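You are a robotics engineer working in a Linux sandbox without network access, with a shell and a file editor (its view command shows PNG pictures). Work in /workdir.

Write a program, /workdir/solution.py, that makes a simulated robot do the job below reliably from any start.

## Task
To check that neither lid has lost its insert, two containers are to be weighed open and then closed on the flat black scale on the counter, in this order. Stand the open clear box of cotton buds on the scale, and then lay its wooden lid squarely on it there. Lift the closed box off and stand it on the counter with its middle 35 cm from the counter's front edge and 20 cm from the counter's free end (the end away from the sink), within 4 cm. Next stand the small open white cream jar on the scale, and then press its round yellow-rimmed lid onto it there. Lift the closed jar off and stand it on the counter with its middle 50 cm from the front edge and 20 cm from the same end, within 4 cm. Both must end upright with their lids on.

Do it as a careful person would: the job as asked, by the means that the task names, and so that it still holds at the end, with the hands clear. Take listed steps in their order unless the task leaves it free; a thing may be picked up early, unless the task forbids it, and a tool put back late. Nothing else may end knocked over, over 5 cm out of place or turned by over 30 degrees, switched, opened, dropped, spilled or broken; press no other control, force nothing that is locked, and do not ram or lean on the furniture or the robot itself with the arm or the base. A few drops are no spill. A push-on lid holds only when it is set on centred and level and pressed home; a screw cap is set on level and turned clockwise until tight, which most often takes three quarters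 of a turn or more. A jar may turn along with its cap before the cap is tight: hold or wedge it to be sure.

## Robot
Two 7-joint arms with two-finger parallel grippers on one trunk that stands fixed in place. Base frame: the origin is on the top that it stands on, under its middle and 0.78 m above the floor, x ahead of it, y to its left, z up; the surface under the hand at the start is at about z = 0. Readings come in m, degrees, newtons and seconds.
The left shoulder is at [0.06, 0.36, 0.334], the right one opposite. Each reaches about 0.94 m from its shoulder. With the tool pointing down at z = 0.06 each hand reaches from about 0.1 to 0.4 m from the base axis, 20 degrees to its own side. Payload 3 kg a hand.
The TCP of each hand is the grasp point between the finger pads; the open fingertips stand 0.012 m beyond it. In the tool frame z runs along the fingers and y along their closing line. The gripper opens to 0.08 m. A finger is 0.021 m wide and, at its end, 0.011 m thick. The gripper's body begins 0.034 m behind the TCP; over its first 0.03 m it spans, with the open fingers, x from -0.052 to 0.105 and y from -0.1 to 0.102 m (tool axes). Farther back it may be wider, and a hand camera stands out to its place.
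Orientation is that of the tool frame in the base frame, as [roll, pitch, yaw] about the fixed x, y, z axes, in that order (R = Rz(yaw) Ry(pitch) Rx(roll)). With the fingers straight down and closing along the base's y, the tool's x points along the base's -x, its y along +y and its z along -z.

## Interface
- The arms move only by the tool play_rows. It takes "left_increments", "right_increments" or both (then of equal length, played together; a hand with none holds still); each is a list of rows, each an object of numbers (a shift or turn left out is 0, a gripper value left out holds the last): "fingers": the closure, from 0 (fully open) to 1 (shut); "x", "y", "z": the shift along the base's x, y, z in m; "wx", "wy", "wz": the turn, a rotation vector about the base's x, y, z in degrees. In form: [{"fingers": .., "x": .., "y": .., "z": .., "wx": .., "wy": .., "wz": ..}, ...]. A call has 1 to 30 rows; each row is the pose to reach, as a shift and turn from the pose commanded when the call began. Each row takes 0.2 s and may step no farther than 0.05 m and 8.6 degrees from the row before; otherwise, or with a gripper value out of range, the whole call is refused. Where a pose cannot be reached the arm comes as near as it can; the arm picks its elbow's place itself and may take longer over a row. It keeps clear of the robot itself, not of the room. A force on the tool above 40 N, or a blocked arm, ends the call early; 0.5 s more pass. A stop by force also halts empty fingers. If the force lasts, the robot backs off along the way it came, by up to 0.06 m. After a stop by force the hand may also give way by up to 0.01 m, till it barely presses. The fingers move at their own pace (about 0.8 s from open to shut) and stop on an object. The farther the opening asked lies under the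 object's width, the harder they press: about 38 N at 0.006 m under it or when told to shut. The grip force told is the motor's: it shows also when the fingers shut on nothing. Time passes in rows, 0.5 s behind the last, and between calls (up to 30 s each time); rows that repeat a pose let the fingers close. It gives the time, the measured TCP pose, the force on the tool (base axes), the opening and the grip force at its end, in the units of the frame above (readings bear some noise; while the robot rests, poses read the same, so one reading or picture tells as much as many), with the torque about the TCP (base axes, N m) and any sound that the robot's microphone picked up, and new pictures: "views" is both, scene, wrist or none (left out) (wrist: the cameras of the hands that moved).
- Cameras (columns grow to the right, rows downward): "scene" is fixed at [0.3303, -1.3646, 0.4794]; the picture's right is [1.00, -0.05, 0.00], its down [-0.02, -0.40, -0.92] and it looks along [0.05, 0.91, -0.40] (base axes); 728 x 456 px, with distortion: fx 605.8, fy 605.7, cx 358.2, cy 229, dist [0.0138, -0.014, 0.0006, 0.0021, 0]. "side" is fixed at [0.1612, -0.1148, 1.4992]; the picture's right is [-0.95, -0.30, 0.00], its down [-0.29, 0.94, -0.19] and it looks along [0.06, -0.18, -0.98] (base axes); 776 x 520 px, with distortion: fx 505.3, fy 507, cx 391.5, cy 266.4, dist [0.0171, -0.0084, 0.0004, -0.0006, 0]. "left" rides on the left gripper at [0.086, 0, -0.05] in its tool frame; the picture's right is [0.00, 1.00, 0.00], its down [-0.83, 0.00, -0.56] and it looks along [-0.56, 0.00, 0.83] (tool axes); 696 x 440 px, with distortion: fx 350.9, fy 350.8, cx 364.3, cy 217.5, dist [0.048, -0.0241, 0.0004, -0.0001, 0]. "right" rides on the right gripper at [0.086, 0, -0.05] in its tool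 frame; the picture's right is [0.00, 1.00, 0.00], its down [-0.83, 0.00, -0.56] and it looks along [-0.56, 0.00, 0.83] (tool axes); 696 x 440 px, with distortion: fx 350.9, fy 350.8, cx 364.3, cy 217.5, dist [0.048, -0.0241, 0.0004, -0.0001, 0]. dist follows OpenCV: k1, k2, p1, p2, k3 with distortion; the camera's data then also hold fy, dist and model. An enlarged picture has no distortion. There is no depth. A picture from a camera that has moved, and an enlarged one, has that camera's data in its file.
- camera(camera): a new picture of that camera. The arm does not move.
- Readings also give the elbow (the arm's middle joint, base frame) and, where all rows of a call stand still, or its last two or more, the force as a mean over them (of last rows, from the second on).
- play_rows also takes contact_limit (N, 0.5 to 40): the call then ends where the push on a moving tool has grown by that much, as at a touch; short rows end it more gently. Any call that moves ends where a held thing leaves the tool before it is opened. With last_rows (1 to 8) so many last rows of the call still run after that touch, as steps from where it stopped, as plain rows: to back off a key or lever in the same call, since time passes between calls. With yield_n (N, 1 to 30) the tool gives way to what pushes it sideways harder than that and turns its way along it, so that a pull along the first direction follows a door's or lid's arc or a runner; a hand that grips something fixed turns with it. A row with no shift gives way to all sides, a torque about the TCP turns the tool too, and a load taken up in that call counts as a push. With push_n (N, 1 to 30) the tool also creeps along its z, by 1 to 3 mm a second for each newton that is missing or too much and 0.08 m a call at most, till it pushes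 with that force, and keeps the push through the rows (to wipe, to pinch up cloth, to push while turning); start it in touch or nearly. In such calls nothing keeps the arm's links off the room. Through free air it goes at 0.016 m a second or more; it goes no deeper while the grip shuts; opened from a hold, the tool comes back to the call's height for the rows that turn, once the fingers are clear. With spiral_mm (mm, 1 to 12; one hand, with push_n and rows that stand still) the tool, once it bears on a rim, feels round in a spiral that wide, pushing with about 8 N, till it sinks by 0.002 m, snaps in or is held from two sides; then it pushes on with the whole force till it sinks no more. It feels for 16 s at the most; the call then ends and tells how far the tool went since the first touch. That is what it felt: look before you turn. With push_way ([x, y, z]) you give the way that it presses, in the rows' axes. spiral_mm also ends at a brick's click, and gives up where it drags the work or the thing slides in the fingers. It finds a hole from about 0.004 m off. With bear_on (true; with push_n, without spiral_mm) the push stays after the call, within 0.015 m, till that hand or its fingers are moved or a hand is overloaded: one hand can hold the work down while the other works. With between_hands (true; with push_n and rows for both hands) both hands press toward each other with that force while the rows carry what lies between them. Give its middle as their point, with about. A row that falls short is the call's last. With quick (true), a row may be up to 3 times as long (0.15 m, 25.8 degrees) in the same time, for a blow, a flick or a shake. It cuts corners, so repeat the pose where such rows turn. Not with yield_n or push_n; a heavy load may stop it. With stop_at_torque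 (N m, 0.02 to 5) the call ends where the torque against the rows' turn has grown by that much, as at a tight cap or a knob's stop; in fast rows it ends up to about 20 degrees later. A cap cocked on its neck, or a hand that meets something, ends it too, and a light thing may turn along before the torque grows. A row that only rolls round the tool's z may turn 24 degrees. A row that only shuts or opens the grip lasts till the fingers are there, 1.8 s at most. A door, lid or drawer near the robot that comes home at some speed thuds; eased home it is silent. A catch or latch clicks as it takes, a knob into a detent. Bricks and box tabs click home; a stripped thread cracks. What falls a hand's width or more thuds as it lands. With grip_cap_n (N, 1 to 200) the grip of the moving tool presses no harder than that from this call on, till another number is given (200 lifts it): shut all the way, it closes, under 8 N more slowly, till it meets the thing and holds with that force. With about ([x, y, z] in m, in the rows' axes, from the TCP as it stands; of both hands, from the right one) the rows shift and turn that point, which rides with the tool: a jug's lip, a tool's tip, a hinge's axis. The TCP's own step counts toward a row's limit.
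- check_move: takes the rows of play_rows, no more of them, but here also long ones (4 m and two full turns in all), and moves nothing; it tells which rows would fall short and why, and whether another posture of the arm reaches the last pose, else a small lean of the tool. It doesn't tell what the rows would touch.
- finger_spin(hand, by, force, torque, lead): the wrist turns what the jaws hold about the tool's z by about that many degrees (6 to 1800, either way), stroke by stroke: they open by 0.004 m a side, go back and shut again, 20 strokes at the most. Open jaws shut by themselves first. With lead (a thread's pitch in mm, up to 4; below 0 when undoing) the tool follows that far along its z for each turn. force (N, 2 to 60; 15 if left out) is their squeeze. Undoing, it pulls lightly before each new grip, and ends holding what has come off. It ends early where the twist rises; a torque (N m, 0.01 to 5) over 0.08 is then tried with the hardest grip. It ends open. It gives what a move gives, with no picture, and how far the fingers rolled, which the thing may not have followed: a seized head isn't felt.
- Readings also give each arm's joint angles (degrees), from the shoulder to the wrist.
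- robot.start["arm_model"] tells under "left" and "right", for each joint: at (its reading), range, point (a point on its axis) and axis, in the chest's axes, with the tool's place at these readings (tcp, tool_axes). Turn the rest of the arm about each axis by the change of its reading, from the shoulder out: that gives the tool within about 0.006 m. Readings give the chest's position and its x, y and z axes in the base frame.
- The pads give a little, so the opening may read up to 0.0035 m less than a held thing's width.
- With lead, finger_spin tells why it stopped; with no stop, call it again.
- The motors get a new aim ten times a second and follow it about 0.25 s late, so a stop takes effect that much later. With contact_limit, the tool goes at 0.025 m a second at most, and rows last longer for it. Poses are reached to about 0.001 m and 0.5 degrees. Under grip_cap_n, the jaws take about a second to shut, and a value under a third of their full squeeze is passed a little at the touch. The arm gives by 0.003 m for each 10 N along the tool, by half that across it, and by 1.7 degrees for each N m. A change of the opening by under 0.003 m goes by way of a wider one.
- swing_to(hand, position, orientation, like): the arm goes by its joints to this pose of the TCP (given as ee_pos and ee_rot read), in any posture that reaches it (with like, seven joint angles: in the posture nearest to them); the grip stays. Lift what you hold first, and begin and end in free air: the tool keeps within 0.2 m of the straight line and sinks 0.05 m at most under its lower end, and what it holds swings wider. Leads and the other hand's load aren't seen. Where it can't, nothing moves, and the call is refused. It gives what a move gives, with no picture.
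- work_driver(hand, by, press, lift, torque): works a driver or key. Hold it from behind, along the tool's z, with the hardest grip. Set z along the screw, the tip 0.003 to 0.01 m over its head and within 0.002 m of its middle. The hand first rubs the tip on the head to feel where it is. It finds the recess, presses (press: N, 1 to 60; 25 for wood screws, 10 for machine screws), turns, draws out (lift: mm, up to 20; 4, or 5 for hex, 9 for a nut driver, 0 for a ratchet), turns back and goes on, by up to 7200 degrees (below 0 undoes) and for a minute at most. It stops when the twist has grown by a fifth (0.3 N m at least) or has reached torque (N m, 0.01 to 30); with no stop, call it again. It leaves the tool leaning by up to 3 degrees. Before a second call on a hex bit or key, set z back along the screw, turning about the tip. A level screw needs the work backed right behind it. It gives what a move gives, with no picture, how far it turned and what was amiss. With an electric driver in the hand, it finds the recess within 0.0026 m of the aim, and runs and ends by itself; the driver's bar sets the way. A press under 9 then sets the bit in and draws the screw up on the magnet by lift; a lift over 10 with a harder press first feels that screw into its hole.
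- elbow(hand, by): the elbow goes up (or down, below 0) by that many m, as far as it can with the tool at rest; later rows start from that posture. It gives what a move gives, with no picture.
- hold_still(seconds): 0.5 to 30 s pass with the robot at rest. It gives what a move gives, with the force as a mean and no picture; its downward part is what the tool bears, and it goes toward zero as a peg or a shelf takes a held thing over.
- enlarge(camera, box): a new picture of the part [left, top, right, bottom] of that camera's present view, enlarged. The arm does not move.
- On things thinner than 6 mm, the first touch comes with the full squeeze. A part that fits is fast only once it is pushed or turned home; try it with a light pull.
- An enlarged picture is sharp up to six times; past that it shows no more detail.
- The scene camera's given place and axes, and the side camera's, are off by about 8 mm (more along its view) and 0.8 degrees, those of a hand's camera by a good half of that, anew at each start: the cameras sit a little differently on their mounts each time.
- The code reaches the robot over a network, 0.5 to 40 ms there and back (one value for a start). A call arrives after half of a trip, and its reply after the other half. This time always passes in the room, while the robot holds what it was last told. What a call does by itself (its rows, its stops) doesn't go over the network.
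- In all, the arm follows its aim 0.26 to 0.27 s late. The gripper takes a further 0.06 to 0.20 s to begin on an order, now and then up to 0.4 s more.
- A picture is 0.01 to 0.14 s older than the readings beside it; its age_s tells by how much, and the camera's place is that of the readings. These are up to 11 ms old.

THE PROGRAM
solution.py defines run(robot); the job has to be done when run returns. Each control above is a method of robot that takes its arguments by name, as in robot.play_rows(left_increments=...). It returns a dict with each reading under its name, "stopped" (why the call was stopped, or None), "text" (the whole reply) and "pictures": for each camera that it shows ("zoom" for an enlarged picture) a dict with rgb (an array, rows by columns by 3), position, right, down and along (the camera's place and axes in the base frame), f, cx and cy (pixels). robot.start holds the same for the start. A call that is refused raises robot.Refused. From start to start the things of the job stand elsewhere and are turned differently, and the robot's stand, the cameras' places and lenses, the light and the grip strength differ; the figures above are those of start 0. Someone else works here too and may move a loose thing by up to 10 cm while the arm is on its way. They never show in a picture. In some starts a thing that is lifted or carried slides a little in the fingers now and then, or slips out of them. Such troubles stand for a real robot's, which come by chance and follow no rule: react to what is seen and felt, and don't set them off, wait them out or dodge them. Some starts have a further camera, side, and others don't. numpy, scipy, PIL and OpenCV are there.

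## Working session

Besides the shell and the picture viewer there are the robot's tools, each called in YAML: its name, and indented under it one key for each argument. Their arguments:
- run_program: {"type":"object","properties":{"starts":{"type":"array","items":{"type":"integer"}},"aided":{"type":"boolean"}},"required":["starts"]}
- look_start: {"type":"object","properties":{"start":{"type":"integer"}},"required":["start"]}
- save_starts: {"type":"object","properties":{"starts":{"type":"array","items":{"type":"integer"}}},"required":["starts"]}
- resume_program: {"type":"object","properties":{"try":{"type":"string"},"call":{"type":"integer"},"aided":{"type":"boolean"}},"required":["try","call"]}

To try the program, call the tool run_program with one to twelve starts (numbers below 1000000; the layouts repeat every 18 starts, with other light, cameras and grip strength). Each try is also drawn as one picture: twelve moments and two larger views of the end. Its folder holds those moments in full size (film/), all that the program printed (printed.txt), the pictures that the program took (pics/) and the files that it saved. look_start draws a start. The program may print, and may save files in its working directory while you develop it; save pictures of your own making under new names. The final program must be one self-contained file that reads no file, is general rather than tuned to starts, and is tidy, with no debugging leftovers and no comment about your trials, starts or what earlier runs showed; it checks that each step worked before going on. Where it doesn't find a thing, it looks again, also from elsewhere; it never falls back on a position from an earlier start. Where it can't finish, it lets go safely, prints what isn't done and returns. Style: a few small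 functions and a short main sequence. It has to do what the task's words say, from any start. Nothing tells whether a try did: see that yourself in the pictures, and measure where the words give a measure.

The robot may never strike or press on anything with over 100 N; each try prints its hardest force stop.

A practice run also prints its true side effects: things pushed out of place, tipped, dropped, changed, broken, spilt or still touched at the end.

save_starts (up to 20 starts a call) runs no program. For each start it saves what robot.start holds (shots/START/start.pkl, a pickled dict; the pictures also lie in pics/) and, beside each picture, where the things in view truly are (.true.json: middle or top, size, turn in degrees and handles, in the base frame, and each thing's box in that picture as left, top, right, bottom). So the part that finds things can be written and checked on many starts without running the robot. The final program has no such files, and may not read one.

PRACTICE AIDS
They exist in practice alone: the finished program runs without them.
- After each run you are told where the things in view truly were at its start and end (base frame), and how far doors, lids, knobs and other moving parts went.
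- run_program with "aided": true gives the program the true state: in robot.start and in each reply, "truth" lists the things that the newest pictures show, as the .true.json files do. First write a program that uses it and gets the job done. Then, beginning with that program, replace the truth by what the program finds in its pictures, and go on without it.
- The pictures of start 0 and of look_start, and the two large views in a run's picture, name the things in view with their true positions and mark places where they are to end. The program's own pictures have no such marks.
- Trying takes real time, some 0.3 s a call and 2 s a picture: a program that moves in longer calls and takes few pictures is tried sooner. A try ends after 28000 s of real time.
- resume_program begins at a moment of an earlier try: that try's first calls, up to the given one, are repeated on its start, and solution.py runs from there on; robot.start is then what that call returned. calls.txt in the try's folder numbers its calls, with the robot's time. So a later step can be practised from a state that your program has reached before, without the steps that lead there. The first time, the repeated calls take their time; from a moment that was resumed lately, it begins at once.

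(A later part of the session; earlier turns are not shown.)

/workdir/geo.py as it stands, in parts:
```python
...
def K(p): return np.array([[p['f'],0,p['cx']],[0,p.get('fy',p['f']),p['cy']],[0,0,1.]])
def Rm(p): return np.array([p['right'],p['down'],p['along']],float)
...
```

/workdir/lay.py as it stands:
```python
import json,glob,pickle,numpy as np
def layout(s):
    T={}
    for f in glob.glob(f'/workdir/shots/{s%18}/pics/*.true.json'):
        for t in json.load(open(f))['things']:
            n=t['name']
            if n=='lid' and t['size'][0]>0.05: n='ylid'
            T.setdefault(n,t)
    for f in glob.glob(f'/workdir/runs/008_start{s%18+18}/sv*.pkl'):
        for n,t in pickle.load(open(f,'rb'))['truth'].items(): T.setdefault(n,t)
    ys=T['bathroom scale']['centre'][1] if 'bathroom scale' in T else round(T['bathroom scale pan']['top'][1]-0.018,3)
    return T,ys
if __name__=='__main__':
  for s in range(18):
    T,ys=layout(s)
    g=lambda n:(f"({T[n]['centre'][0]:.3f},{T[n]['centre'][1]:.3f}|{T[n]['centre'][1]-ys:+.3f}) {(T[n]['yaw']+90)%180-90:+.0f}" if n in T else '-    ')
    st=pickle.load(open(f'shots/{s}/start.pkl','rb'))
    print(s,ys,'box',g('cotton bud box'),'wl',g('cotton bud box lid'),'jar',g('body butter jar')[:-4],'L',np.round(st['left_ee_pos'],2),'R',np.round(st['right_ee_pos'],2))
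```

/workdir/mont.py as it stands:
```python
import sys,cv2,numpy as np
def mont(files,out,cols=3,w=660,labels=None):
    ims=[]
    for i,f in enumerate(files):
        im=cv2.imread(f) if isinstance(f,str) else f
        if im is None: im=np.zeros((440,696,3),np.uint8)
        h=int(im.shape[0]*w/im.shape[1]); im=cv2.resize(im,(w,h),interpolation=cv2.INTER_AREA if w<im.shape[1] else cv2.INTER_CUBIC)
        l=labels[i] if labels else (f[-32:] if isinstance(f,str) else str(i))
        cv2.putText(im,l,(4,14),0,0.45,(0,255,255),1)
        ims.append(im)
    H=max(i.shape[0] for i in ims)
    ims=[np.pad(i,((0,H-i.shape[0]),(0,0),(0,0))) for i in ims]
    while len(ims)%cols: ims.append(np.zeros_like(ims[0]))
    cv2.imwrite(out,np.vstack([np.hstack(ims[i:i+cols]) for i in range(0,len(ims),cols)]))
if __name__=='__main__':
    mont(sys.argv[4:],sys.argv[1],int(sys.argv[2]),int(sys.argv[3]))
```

```bash
cd /workdir; python - <<'E'
import pickle,glob,cv2
from mont import mont
N=['box_hover','box_grip','box_scale_top','lid_hover','lid_grip','jar_hover','jar_scale_top','yl_hover','yl_grip']
mont([pickle.load(open(f'runs/005_start5/{n}.pkl','rb'))[0]['rgb'][...,::-1].copy() for n in N],'v/h.png',3,660,N)
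E
```

```text
(no output)
```

View /workdir/v/h.png

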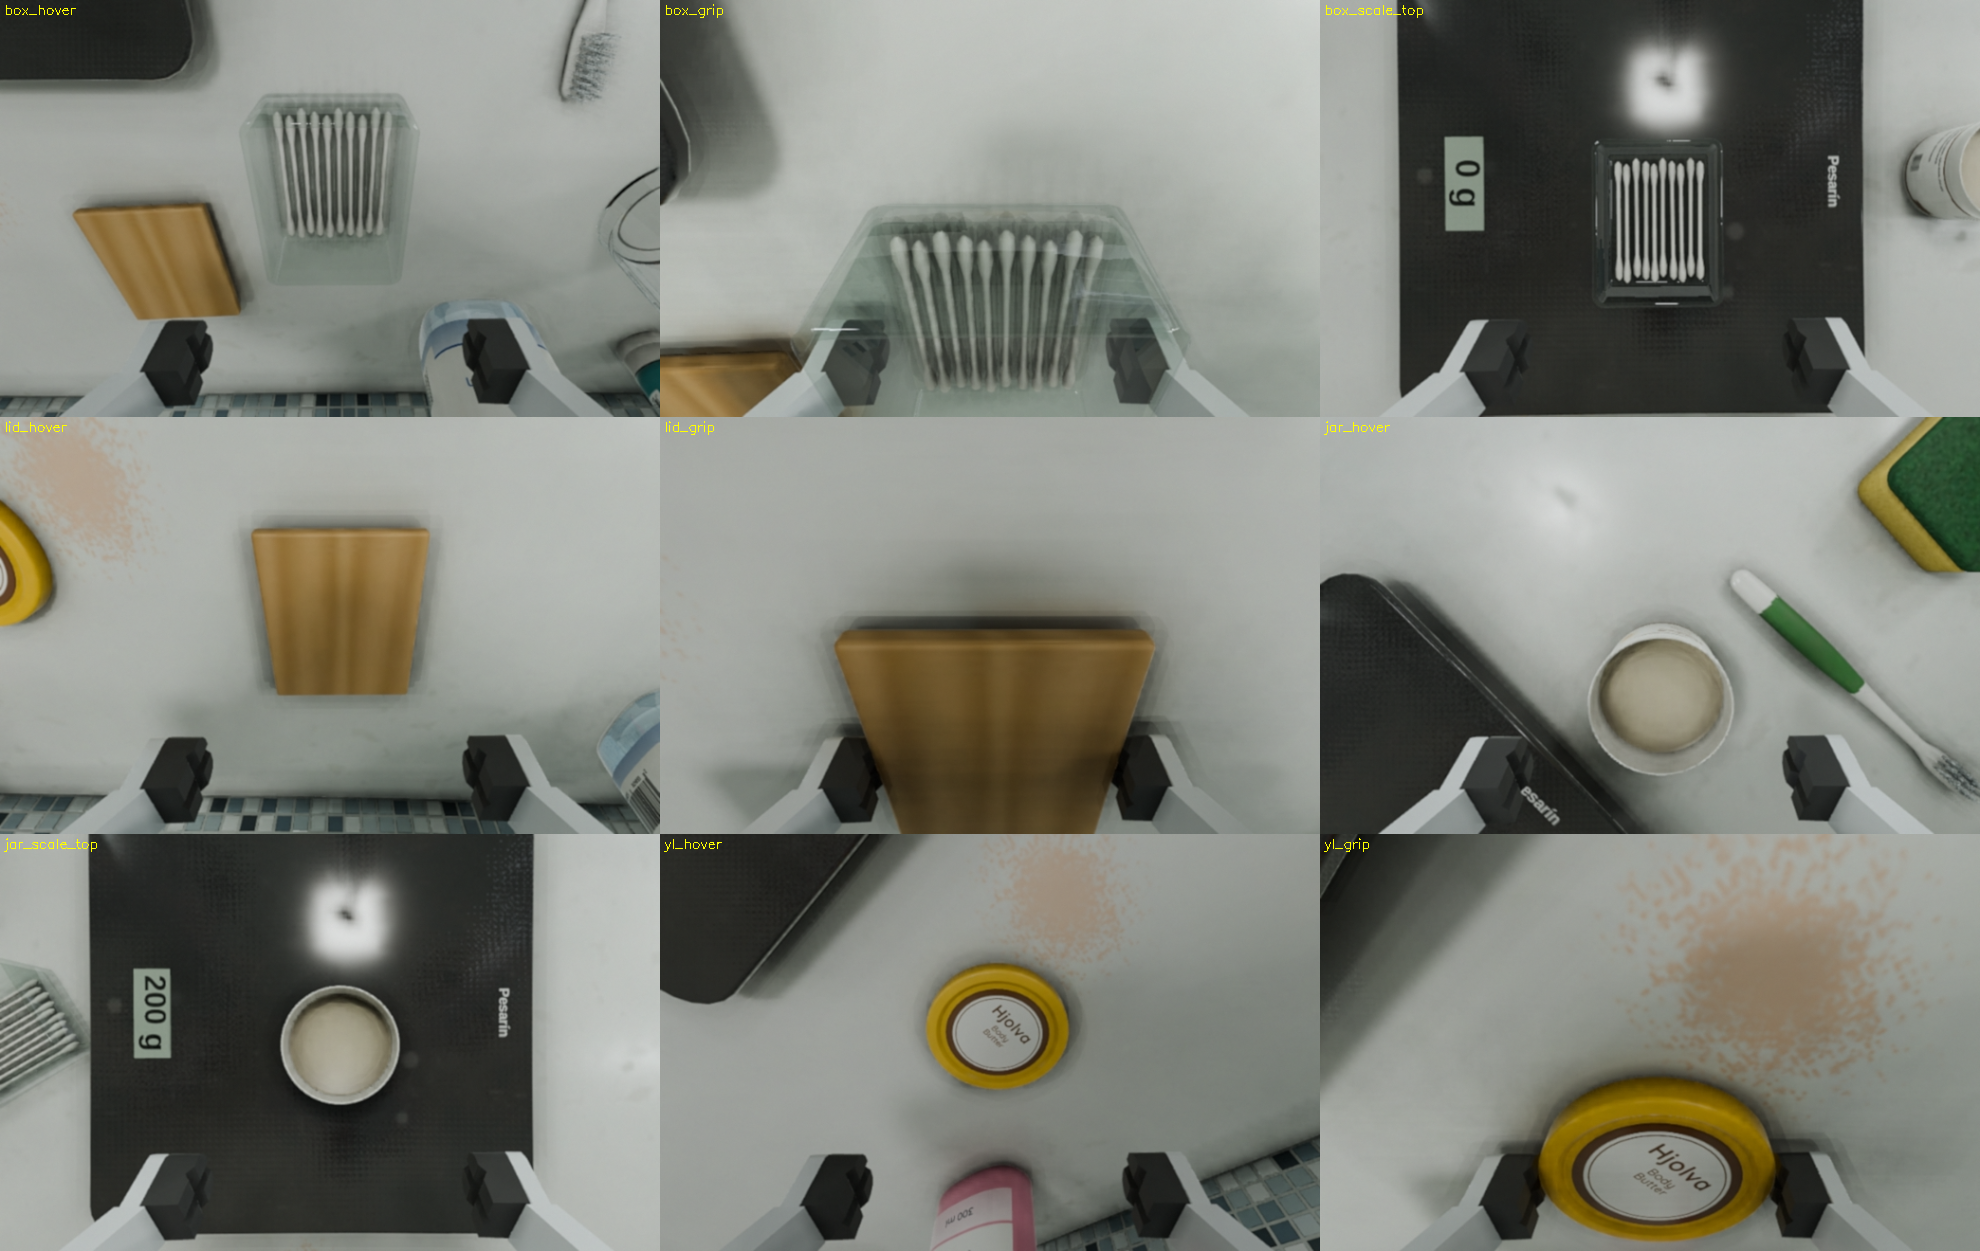

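```bash
cd /workdir; cat > data.py <<'E'
import pickle,glob,numpy as np
from scipy.spatial.transform import Rotation as Rot
STARTS=[18,19,20,21,24,25,26,27,31,32,34,35]
def views(s,hand=None,home=False):
    out=[]
    for f in sorted(glob.glob(f'/workdir/runs/008_start{s}/sv*.pkl'))+(sorted(glob.glob(f'/workdir/runs/008_start{s}/home*.pkl')) if home else []):
        d=pickle.load(open(f,'rb')); d['name']=f.split('/')[-1][:-4]
        if hand in (None,d['hand']): out.append(d)
    return out
E
cat > t1.py <<'E'
from data import *; import cv2
from mont import mont
ims=[];lab=[]
for s in STARTS:
    for h in ('left','right'):
        V=views(s,h)
        if not V: continue
        g=np.array([cv2.GaussianBlur(v['pic']['rgb'].max(2),(0,0),1) for v in V])
        m=np.sort(g,0)[-2]
        ims.append(cv2.cvtColor(m[280:],cv2.COLOR_GRAY2BGR)); lab.append(f'{s}{h}')
mont(ims,'v/f.png',3,640,lab)
E
python t1.py
```

```text
(no output)
```

View /workdir/v/f.png

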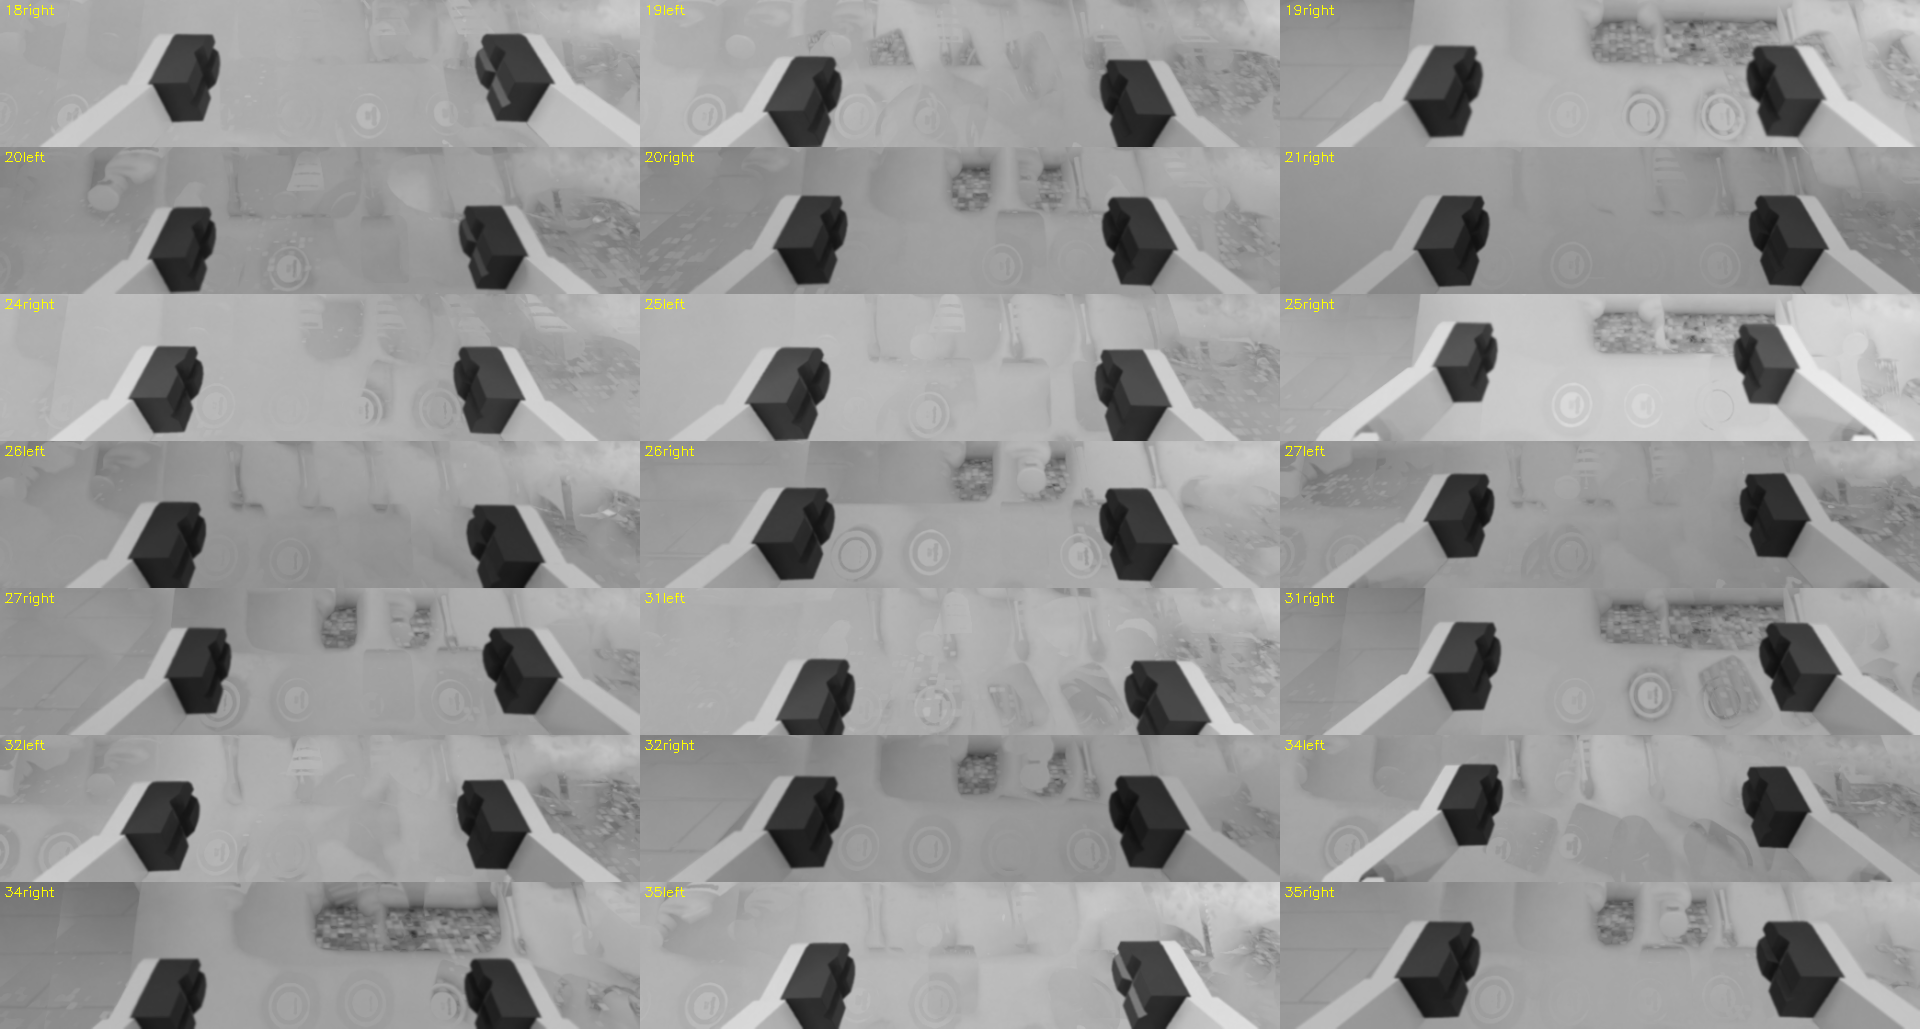

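```bash
cd /workdir; cat > t2.py <<'E'
from data import *; import cv2,time,itertools
from geo import *
from scipy.optimize import least_squares
from scipy import ndimage as ni
def tips(V):
    g=np.sort([cv2.GaussianBlur(v['pic']['rgb'].max(2),(0,0),0.8) for v in V],0)[-2].astype(float)
    lo=np.percentile(g[300:,100:600],4); hi=np.median(g[300:,100:600])
    lab,n=ni.label(ni.binary_opening(g<(0.45*lo+0.55*hi),iterations=2)); sz=ni.sum(lab>0,lab,range(1,n+1))
    B=sorted([ni.find_objects(lab)[i] for i in np.argsort(sz)[-2:]],key=lambda b:b[1].start)
    return np.array([[B[0][1].stop-0.5,B[0][0].start-.5],[B[1][1].start-.5,B[1][0].start-.5]])
sift=cv2.SIFT_create(1500,contrastThreshold=0.02)
mask=np.full((440,696),255,np.uint8); mask[285:,:290]=0; mask[285:,450:]=0
def ba(V):
    F=[]
    for v in V:
        k,d=sift.detectAndCompute(cv2.cvtColor(v['pic']['rgb'],cv2.COLOR_RGB2GRAY),mask)
        p=v['pic']; x=cv2.undistortPoints(np.float64([q.pt for q in k])[:,None],K(p),p['dist'])[:,0]; x=np.c_[x,np.ones(len(x))]
        F.append((x/np.linalg.norm(x,axis=1)[:,None],d))
    M=[]
    for i,j in itertools.combinations(range(len(V)),2):
        b=np.linalg.norm(V[i]['pic']['position']-V[j]['pic']['position'])
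        if not 0.04<b<0.3: continue
        m=[(a.queryIdx,a.trainIdx) for a,c in cv2.BFMatcher().knnMatch(F[i][1],F[j][1],k=2) if a.distance<0.7*c.distance]
        if m: m=np.array(m); M.append((V[i]['pic'],V[j]['pic'],F[i][0][m[:,0]],F[j][0][m[:,1]]))
    def res(x):
        Q=Rot.from_rotvec(x[3:]).as_matrix(); out=[]
        for p,q,a,b in M:
            ra=a@Q.T@Rm(p); rb=b@Q.T@Rm(q); t=p['position']+x[:3]@Rm(p)-q['position']-x[:3]@Rm(q)
            n=np.cross(t,rb); out.append((ra*n).sum(1)/np.linalg.norm(n,axis=1)*350)
        return np.r_[np.concatenate(out),x[:3]/0.003,x[3:]/0.005]
    x=np.zeros(6)
    for f in (3,0.5): x=least_squares(res,x,loss='cauchy',f_scale=f,x_scale=0.003).x
    r=res(x); return x,len(r),np.median(abs(r)),np.median(abs(res(0*x)))
out={}
for s in STARTS:
    for h in ('left','right'):
        V=views(s,h,True)
        if len(V)<4: continue
        t=time.time(); x,n,m,m0=ba(V); T=tips(V); p=V[0]['pic']
        r=cv2.undistortPoints(T[:,None],K(p),p['dist'])[:,0]; r=np.c_[r,[1,1]]@Rot.from_rotvec(x[3:]).as_matrix().T
        d=0.08/(r[1,0]-r[0,0]); mid=x[:3]+r.mean(0)*d
        print(s,h,len(V),(x[:3]*1e3).round(1),np.degrees(x[3:]).round(2),n,round(m,2),round(m0,2),'mid',(mid*1e3).round(1),'roll',round(np.degrees((r[1,1]-r[0,1])/(r[1,0]-r[0,0])),2),round(time.time()-t,1))
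        out[s,h]=x,T
pickle.dump(out,open('v/ba.pkl','wb'))
E
python t2.py
```

```text
18 right 15 [0.4 7.2 1.1] [ 1.12 -0.02  0.16] 2205 0.63 0.74 mid [  4.1  33.7 103.7] roll 0.12 4.2
19 left 11 [ 0.  13.5 10.6] [-9.96 -0.08 -0.4 ] 1498 0.89 1.2 mid [ -1.3  66.2 104. ] roll 0.23 2.6
19 right 7 [-0.1  5.   2.9] [0.03 0.31 0.01] 547 0.47 0.56 mid [1.000e-01 3.620e+01 1.018e+02] roll 0.02 1.0
20 left 11 [ 0.6 -3.9 -4.1] [0.02 0.46 0.12] 1452 0.69 0.82 mid [  2.   34.5 103.5] roll -0.31 1.7
20 right 9 [152.5  -0.5  -0.4] [-0.04  0.5  -0.35] 917 0.69 1.21 mid [153.5  33.1 102.1] roll 0.06 1.8
21 right 15 [-0.7  0.7  2.5] [ 0.1   0.35 -0.12] 1772 0.54 0.88 mid [  1.1  33.2 103.2] roll -0.13 2.3
24 right 15 [0.5 0.2 2.6] [-4.04  0.08 -0.17] 2003 0.44 0.61 mid [ -1.5  42.5 104.2] roll -0.14 2.6
25 left 11 [-0.1  0.8  8.9] [-5.59 -0.43 -0.23] 1420 0.58 0.93 mid [ -4.5  44.  103.8] roll 0.44 1.8
25 right 7 [-0.4  3.  -9.7] [ 0.05 -0.1   0.03] 603 0.69 1.11 mid [ -0.6  32.3 101. ] roll 0.47 1.0
26 left 11 [-0.3 -0.4  2.8] [-0.08 -0.16 -0.43] 1202 0.66 0.99 mid [-1.000e-01  3.640e+01  1.032e+02] roll 0.37 1.8
26 right 9 [0.3 4.5 5.2] [-0.01 -0.13 -0.14] 850 0.46 0.79 mid [ -2.3  36.1 103.8] roll 0.1 1.3
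27 left 11 [-0.  10.9 -1.2] [-0.02 -0.04  0.09] 1308 0.81 1.01 mid [  0.4  40.1 104.9] roll -0.13 2.0
27 right 9 [34.3  1.  -1.4] [ 0.02 -0.14  0.35] 886 0.53 0.89 mid [ 40.6  31.8 102.1] roll 0.48 1.6
31 left 11 [-0.4 -4.4  5.3] [-0.   -0.36 -0.03] 1442 0.72 1.1 mid [  3.2  33.8 102.4] roll 0.29 2.0
31 right 7 [-0.2  6.4  4.2] [-3.11 -0.2  -0.05] 517 0.36 0.52 mid [  3.9  40.1 103.5] roll 0.11 1.1
32 left 11 [-32.3   1.    1.2] [0.02 0.04 0.31] 1337 0.6 0.81 mid [-34.6  33.  102.6] roll -0.07 2.0
32 right 9 [0.4 3.7 4.3] [-0.   -0.36  0.24] 939 0.36 0.81 mid [ -0.   33.3 102.8] roll 0.04 1.6
34 left 11 [ 0.4  6.  -4.1] [-2.17  0.24 -0.52] 1393 0.52 1.27 mid [  3.3  39.3 103.6] roll -0.11 2.2
34 right 7 [ 0.  -7.4  1.5] [-0.    0.08 -0.08] 567 0.3 0.5 mid [  0.2  34.1 102.7] roll -0.08 1.1
35 left 11 [-0.5 -0.5  2.5] [ 0.   -0.04  0.47] 1188 0.61 1.09 mid [  1.6  35.9 104.3] roll 0.03 2.0
35 right 9 [-0.3  9.1  8.1] [-0.05  0.1   0.04] 947 0.43 0.87 mid [  0.7  37.2 102.7] roll 0.03 1.5
```

```bash
cd /workdir; cat > per.py <<'E'
import cv2, numpy as np
from scipy import ndimage, optimize
class Picture:
    def __init__(s,data,shift=np.zeros(3)):
        s.rgb=data['rgb']; s.axes=np.array([data['right'],data['down'],data['along']])
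        s.place=np.array(data['position'])+shift@s.axes
        s.f=data['f']; s.centre=np.array([data['cx'],data['cy']]); s.dist=np.array(data['dist'])
    def project(s,X):
        c=(np.asarray(X)-s.place)@s.axes.T
        xy=c[...,:2]/np.maximum(c[...,2:],1e-3)
        r2=np.minimum((xy**2).sum(-1,keepdims=True),2.5)
        return xy*(1+s.dist[0]*r2+s.dist[1]*r2**2)*s.f+s.centre
    def plan(s,X):
        uv=s.project(X).astype(np.float32)
        img=s.rgb.astype(np.float32); img[290:,:285]=img[290:,455:]=np.nan
        return cv2.remap(img,uv[...,0],uv[...,1],cv2.INTER_LINEAR,borderValue=(np.nan,)*3)
def grid(x0,x1,y0,y1,step,z):
    return np.stack(np.meshgrid(np.arange(x0,x1,step),np.arange(y0,y1,step),[z],indexing='ij'),-1)[:,:,0]
def mount_shift(datas):
    g=np.sort([cv2.GaussianBlur(d['rgb'].max(2),(0,0),0.8) for d in datas],0)[-2].astype(float)
    lo,hi=np.percentile(g[300:,100:600],[4,50])
    lab,n=ndimage.label(ndimage.binary_opening(g<(0.45*lo+0.55*hi),iterations=2)); sz=ndimage.sum(lab>0,lab,range(1,n+1))
    B=sorted([ndimage.find_objects(lab)[i] for i in np.argsort(sz)[-2:]],key=lambda b:b[1].start)
    uv=np.array([[B[0][1].stop,B[0][0].start],[B[1][1].start,B[1][0].start]])-0.5
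    p=Picture(datas[0]); xy=(uv-p.centre)/p.f; xy/=1+p.dist[0]*(xy**2).sum(1,keepdims=True)
    return np.array([0,0.034,0.103])-np.r_[xy.mean(0),1]*0.08/(xy[1,0]-xy[0,0])
E
cat > t3.py <<'E'
from data import *; from per import *; from mont import mont; import warnings,time
warnings.simplefilter('ignore')
from lay import layout
def load(s):
    P=[]
    for h in ('left','right'):
        V=views(s,h)
        if V:
            sh=mount_shift([v['pic'] for v in V]); P+=[(v['name'],Picture(v['pic'],sh)) for v in V]
    return P
if __name__=='__main__':
  ims=[]
  for s in STARTS[:8]:
    P=load(s); T,ys=layout(s)
    G=grid(-0.15,0.8,ys-0.6,ys+0.7,0.002,0.01)
    m=np.nanmedian([p.plan(G) for n,p in P],0)
    ims.append(np.nan_to_num(m).astype(np.uint8)[...,::-1].copy())
  mont(ims,'v/m.png',3,650)
E
python t3.py
```

```text
(no output)
```

View /workdir/v/m.png

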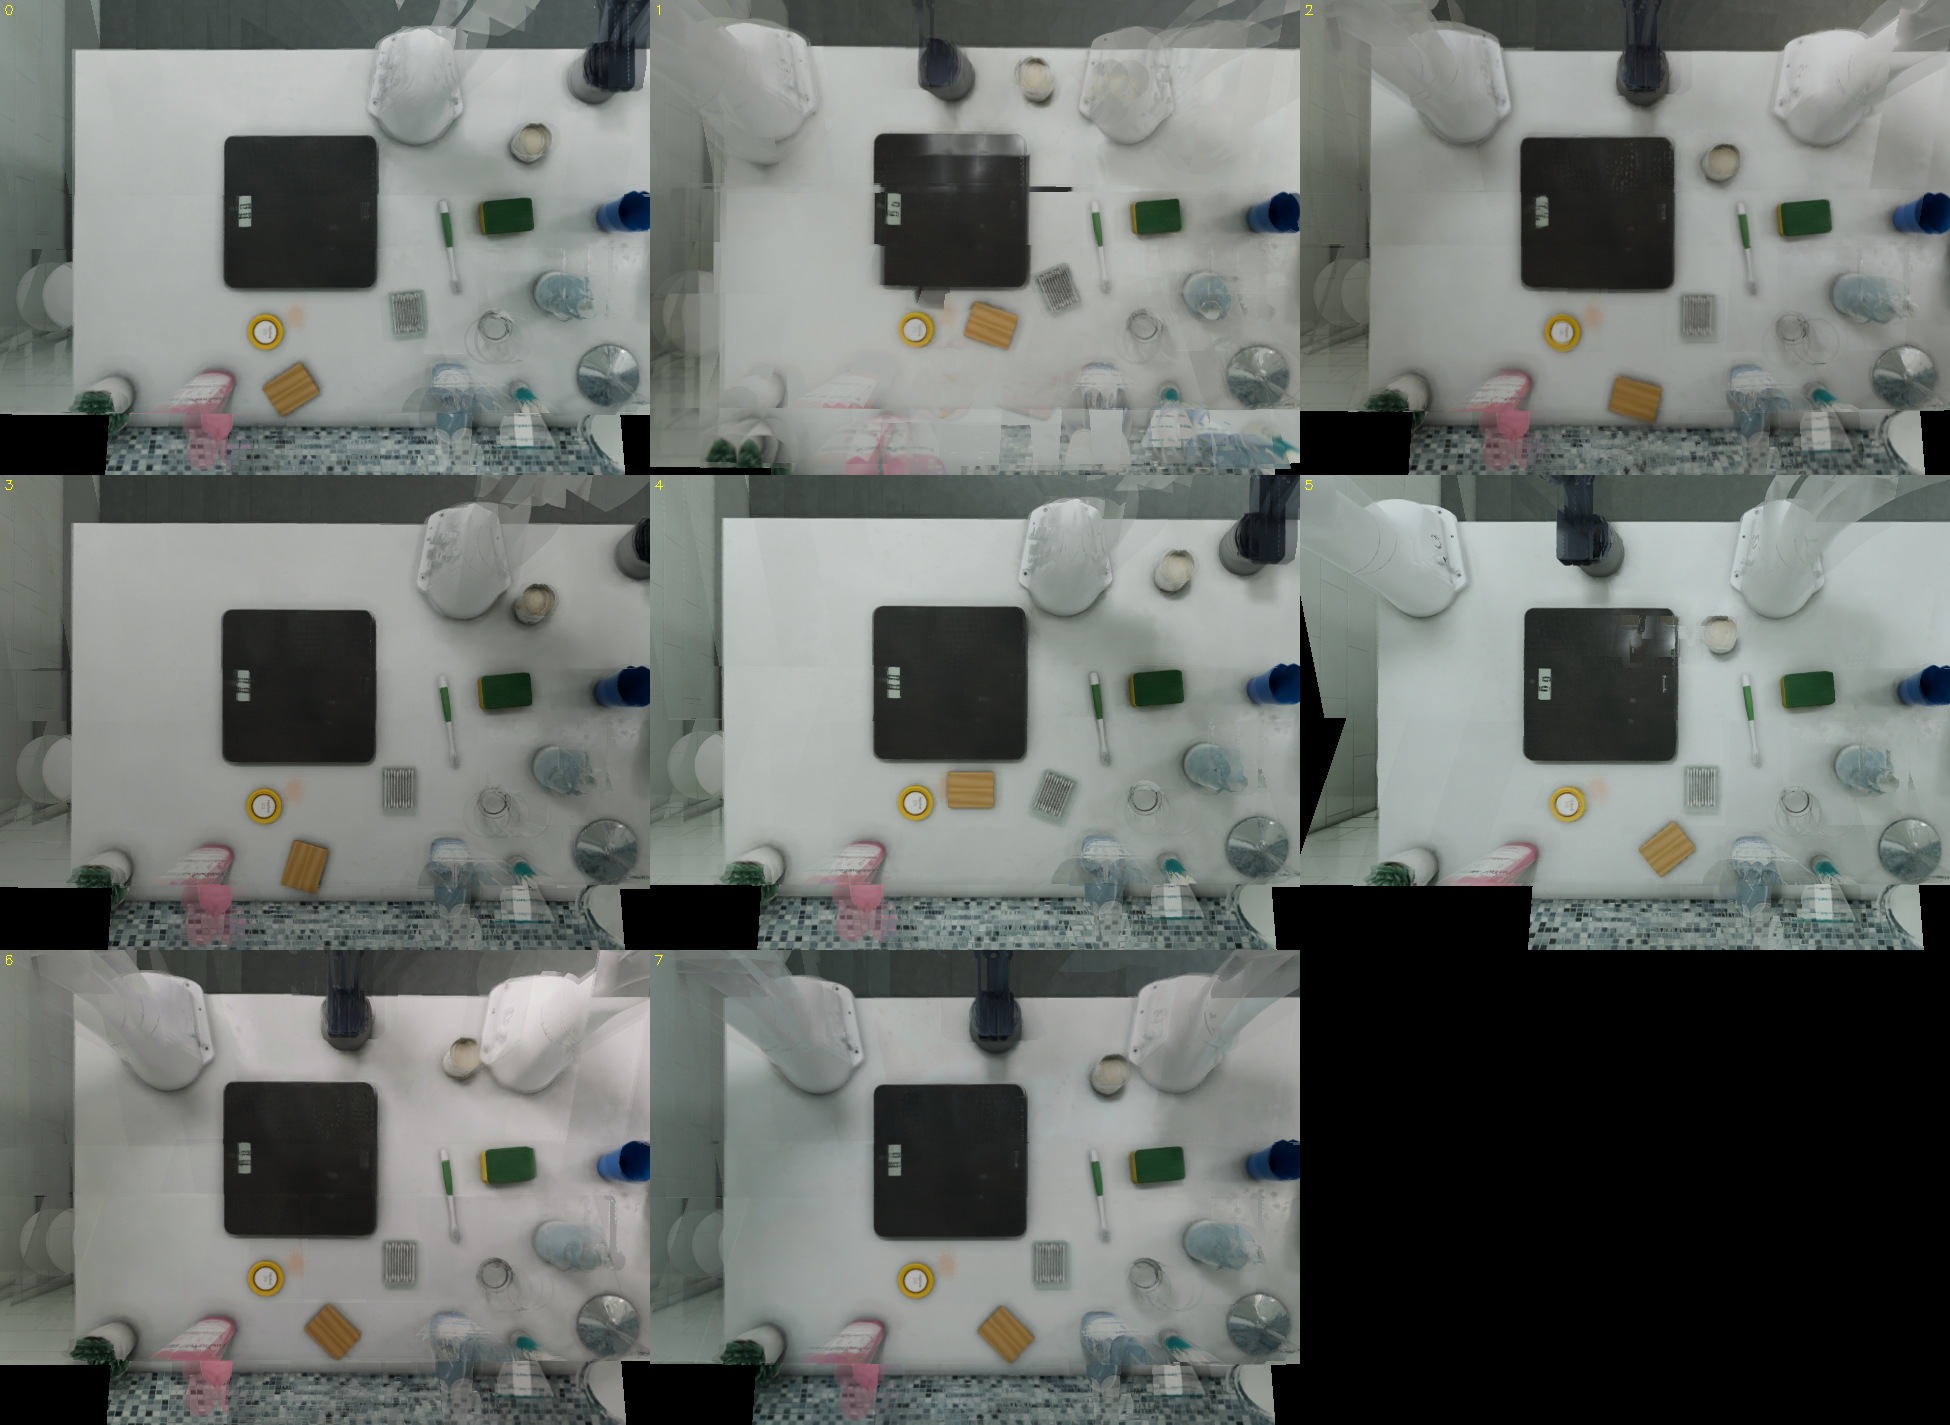

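```bash
cd /workdir; python - <<'E'
s=open('per.py').read()
s=s.replace("img[290:,:285]=img[290:,455:]=np.nan","img[FINGERS]=np.nan")
s=s.replace("class Picture:","""_r,_c=np.mgrid[:440,:696]
FINGERS=(_r>290)&(abs(_c-364)>90)&(abs(_c-364)<215+1.3*(_r-290))
class Picture:""")
s=s.replace("g=np.sort([cv2.GaussianBlur(d['rgb'].max(2),(0,0),0.8) for d in datas],0)[-2].astype(float)","g=np.max([cv2.GaussianBlur(d['rgb'].max(2),(0,0),0.8) for d in datas],0).astype(float)")
s=s.replace("(g<(0.45*lo+0.55*hi),","(FINGERS&(g<(0.45*lo+0.55*hi)),")
s+='''
def stereo(a,b,G):
    """Points above the counter from two pictures that were taken side by side."""
    A,B=(p.plan(G).mean(-1) for p in (a,b))
    if a.place[1]>b.place[1]: a,b,A,B=b,a,B,A
    step=G[0,1,1]-G[0,0,1]
    m=cv2.StereoSGBM_create(-4,80,5,200,1600,1,31,12,60,2)
    d=m.compute(*(np.nan_to_num(I).astype(np.uint8) for I in (A,B)))/16
    r,c=np.nonzero((d>3)&(abs(cv2.Sobel(cv2.GaussianBlur(A,(0,0),1),-1,1,0))>16))
    shift=d[r,c]; ok=np.isfinite(ndimage.uniform_filter(np.isfinite(B)*1.0,7))[r,c]
    c2=np.round(c-shift).astype(int); ok=ndimage.minimum_filter(np.isfinite(B),7)[r,c2]&(abs(A[r,c]-B[r,c2])<25)
    f=shift*step/(shift*step+b.place[1]-a.place[1])
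    return (G[r,c]+(a.place-G[r,c])*f[:,None])[ok]
'''
open('per.py','w').write(s)
E
cat > t4.py <<'E'
from t3 import *
ims=[]
for s in STARTS[:6]:
    P=load(s); T,ys=layout(s); t=time.time()
    G=grid(-0.3,1.2,ys-0.9,ys+1.1,0.002,0.0)
    votes=np.zeros((100,160,32)); o=np.array([-0.15,ys-0.7,0])
    for (n,a),(m,b) in zip(P,P[1:]):
        if n[:-1]!=m[:-1]: continue
        X=stereo(a,b,G); v=np.histogramdd(X-o,[np.arange(k+1)*0.01 for k in votes.shape])[0]
        votes+=ndimage.maximum_filter(v>=1,(3,3,3))*0+ndimage.maximum_filter(v>=2,(2,2,2))
    occ=votes>=2
    H=(occ*np.arange(1,33)).max(2)
    print(s,time.time()-t,[ (mount_shift([v['pic'] for v in views(s,h)])*1e3).round(1) for h in ('left','right') if views(s,h)])
    im=cv2.applyColorMap((H*8).clip(0,255).astype(np.uint8),cv2.COLORMAP_TURBO); ims.append(cv2.resize(im,None,fx=4,fy=4,interpolation=0))
mont(ims,'v/m.png',3,640)
E
python t4.py
```

```text
18 6.2380266189575195 [array([-3.7,  5.5,  0.9])]
19 5.768204689025879 [array([ 1.5, -1.6,  1.7]), array([0.2, 2.7, 3.6])]
20 6.236685514450073 [array([-0.7, -4.5, -4.7]), array([0.1, 0.5, 0.4])]
21 5.624264717102051 [array([-1.2,  1.4,  2.2])]
24 4.896318674087524 [array([ 2.3, -1. , -1.5])]
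25 4.6099772453308105 [array([3.8, 0.4, 4.2]), array([-0.1,  4.6, -7.7])]
```

View /workdir/v/m.png

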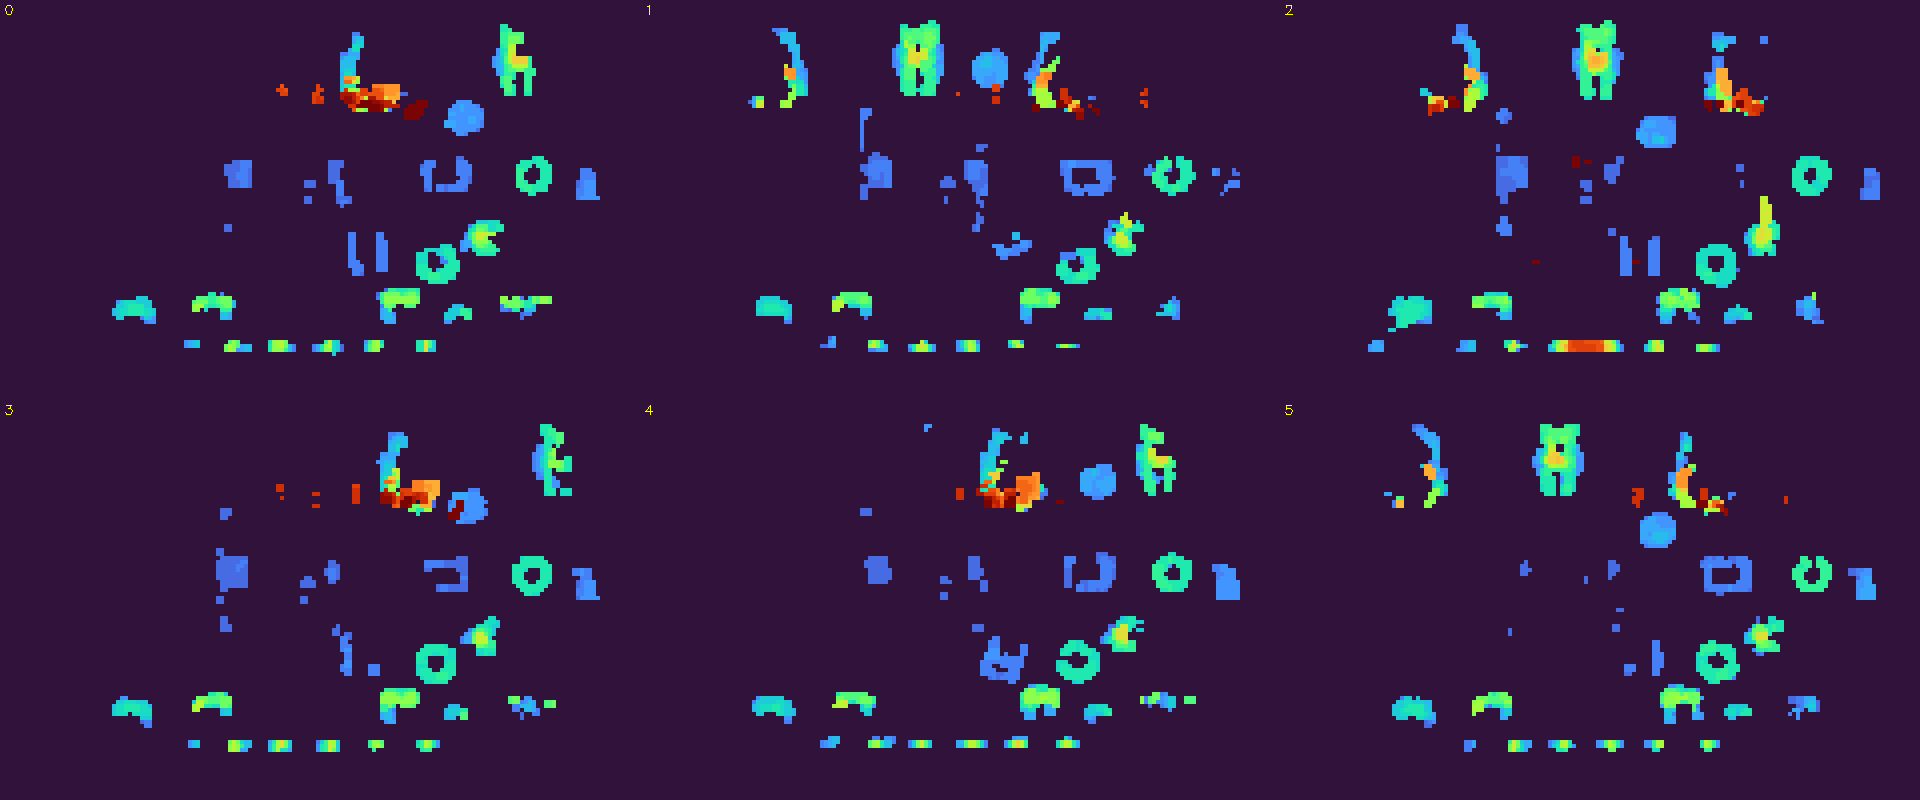

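```bash
cd /workdir; ls runs/008_start18/pics | head -8; cat runs/008_start18/pics/*.json | head -c 900; echo; head -c 700 runs/005_start5/calls.txt; cat > t5.py <<'E'
from t3 import *
for s in STARTS:
    P=load(s); T,ys=layout(s)
    out=[]
    G=grid(0.1,0.6,ys-0.4,ys+0.4,0.004,0.0); m=np.nanmedian([p.plan(G) for n,p in P],0); g=m.mean(-1); white=np.median(m[g>np.nanpercentile(g,50)],0)
    def col(x,y,z,r):
        G=grid(x-r,x+r,y-r,y+r,0.002,z); m=np.nanmedian([p.plan(G) for n,p in P],0); c=np.median(m.reshape(-1,3),0)/white
        return f'{c.mean():.2f},{(c[0]-c[2])/c[0]:.2f},{(c[0]-c[1])/c[0]:.2f}'
    w=T['cotton bud box lid']['centre']; j=T['body butter jar']['centre']
    print(s,white.round(),'wood',col(*w[:2],.011,.02),'yel',col(.51+.03,ys-.07,.01,.003),'cream',col(*j[:2],.03,.012),'stain',col(.477,ys-.01,0,.006),'scale',col(.3,ys,.024,.05))
E
python t5.py
```

```text
000_left.json
000_left.png
000_right.json
000_right.png
000_scene.json
000_scene.png
000_side.json
000_side.png
{"position": [0.5234, -0.0699, 0.3612], "right": [-0.0005, 1.0, 0.0004], "down": [0.8265, 0.0002, 0.563], "along": [0.563, 0.0006, -0.8265], "f": 350.9, "cx": 364.3, "cy": 217.5, "fy": 350.8, "dist": [0.048, -0.0241, 0.0004, -0.0001, 0], "model": "radial", "age_s": 0.098}{"position": [0.3105, -0.5389, 0.3409], "right": [-0.0001, 1.0, 0.0007], "down": [0.8265, -0.0002, 0.563], "along": [0.563, 0.0006, -0.8265], "f": 350.9, "cx": 364.3, "cy": 217.5, "fy": 350.8, "dist": [0.048, -0.0241, 0.0004, -0.0001, 0], "model": "radial", "age_s": 0.079}{"position": [-0.5244, -0.7886, 0.5538], "right": [0.3502, -0.9367, 0.0], "down": [-0.3921, -0.1466, -0.9081], "along": [0.8507, 0.318, -0.4186], "f": 605.8, "cx": 358.2, "cy": 229.0, "fy": 605.7, "dist": [0.0138, -0.014, 0.0006, 0.0021, 0], "model":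 "radial", "age_s": 0.101}{"position": [0.5598, -0.4461, 1.162], "right": [-0.0221, 0.9998, 0.0], "down":
1 1.5 s play_rows
2 3.8 s play_rows
3 5.1 s play_rows
4 7.4 s play_rows
5 10.3 s play_rows
6 12.1 s play_rows
7 12.1 s camera
8 13.1 s play_rows
9 13.9 s play_rows
10 15.9 s play_rows
11 17.6 s play_rows
12 17.7 s camera
13 18.8 s play_rows
14 20.4 s hold_still
15 23.1 s play_rows
16 23.1 s camera
17 24.1 s play_rows
18 25.3 s play_rows
19 26.2 s play_rows
20 26.2 s camera
21 27.8 s play_rows
22 27.9 s camera
23 29.6 s play_rows
24 29.6 s camera
25 30.6 s play_rows
26 31.4 s play_rows
27 32.1 s play_rows
28 34.3 s play_rows
29 35.0 s play_rows
30 35.8 s play_rows
31 36.6 s play_rows
32 38.5 s play_rows
33 38.5 s camera
34 40.3 s play_rows
35 41.8 s hold_still
36 44.5 s play_rows
37 44.6 s ca18 [168. 173. 170.] wood 0.58,0.58,0.24 yel 0.62,0.80,0.22 cream 0.87,0.17,0.05 stain 0.89,0.21,0.12 scale 0.21,-0.02,-0.05
19 [175. 179. 174.] wood 0.66,0.53,0.23 yel 0.72,0.74,0.20 cream 0.97,0.12,0.04 stain 0.91,0.21,0.13 scale 0.21,0.05,0.00
20 [154. 158. 154.] wood 0.56,0.63,0.26 yel 0.67,0.78,0.20 cream 0.86,0.18,0.07 stain 0.90,0.21,0.12 scale 0.19,0.07,0.02
21 [150. 153. 149.] wood 0.54,0.60,0.25 yel 0.68,0.81,0.21 cream 0.79,0.19,0.06 stain 0.87,0.21,0.12 scale 0.19,0.03,-0.00
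24 [173. 179. 175.] wood 0.65,0.53,0.22 yel 0.74,0.46,0.09 cream 0.94,0.12,0.05 stain 0.70,0.33,0.18 scale 0.21,0.03,-0.03
25 [186. 188. 180.] wood 0.66,0.49,0.17 yel 0.76,0.57,0.13 cream 0.95,0.07,0.02 stain 0.91,0.11,0.06 scale 0.24,0.02,-0.04
26 [155. 155. 152.] wood 0.53,0.62,0.27 yel 0.72,0.60,0.17 cream 0.95,0.17,0.07 stain 0.87,0.24,0.14 scale 0.18,0.07,0.03
27 [158. 162. 159.] wood 0.60,0.58,0.24 yel 0.69,0.83,0.21 cream 0.89,0.14,0.05 stain 0.91,0.21,0.13 scale 0.19,-0.03,-0.06
31 [165. 169. 168.] wood 0.70,0.51,0.22 yel 0.75,0.66,0.18 cream 0.97,0.12,0.05 stain 0.91,0.18,0.11 scale 0.21,0.03,-0.01
32 [160. 155. 143.] wood 0.57,0.66,0.26 yel 0.68,0.83,0.22 cream 0.94,0.16,0.06 stain 0.90,0.25,0.14 scale 0.17,0.13,0.03
34 [156. 160. 155.] wood 0.54,0.62,0.26 yel 0.68,0.80,0.20 cream 1.01,0.14,0.06 stain 0.86,0.25,0.14 scale 0.18,0.05,0.00
35 [170. 171. 165.] wood 0.58,0.61,0.26 yel 0.68,0.81,0.21 cream 0.91,0.15,0.07 stain 0.88,0.22,0.13 scale 0.19,0.08,0.03
```

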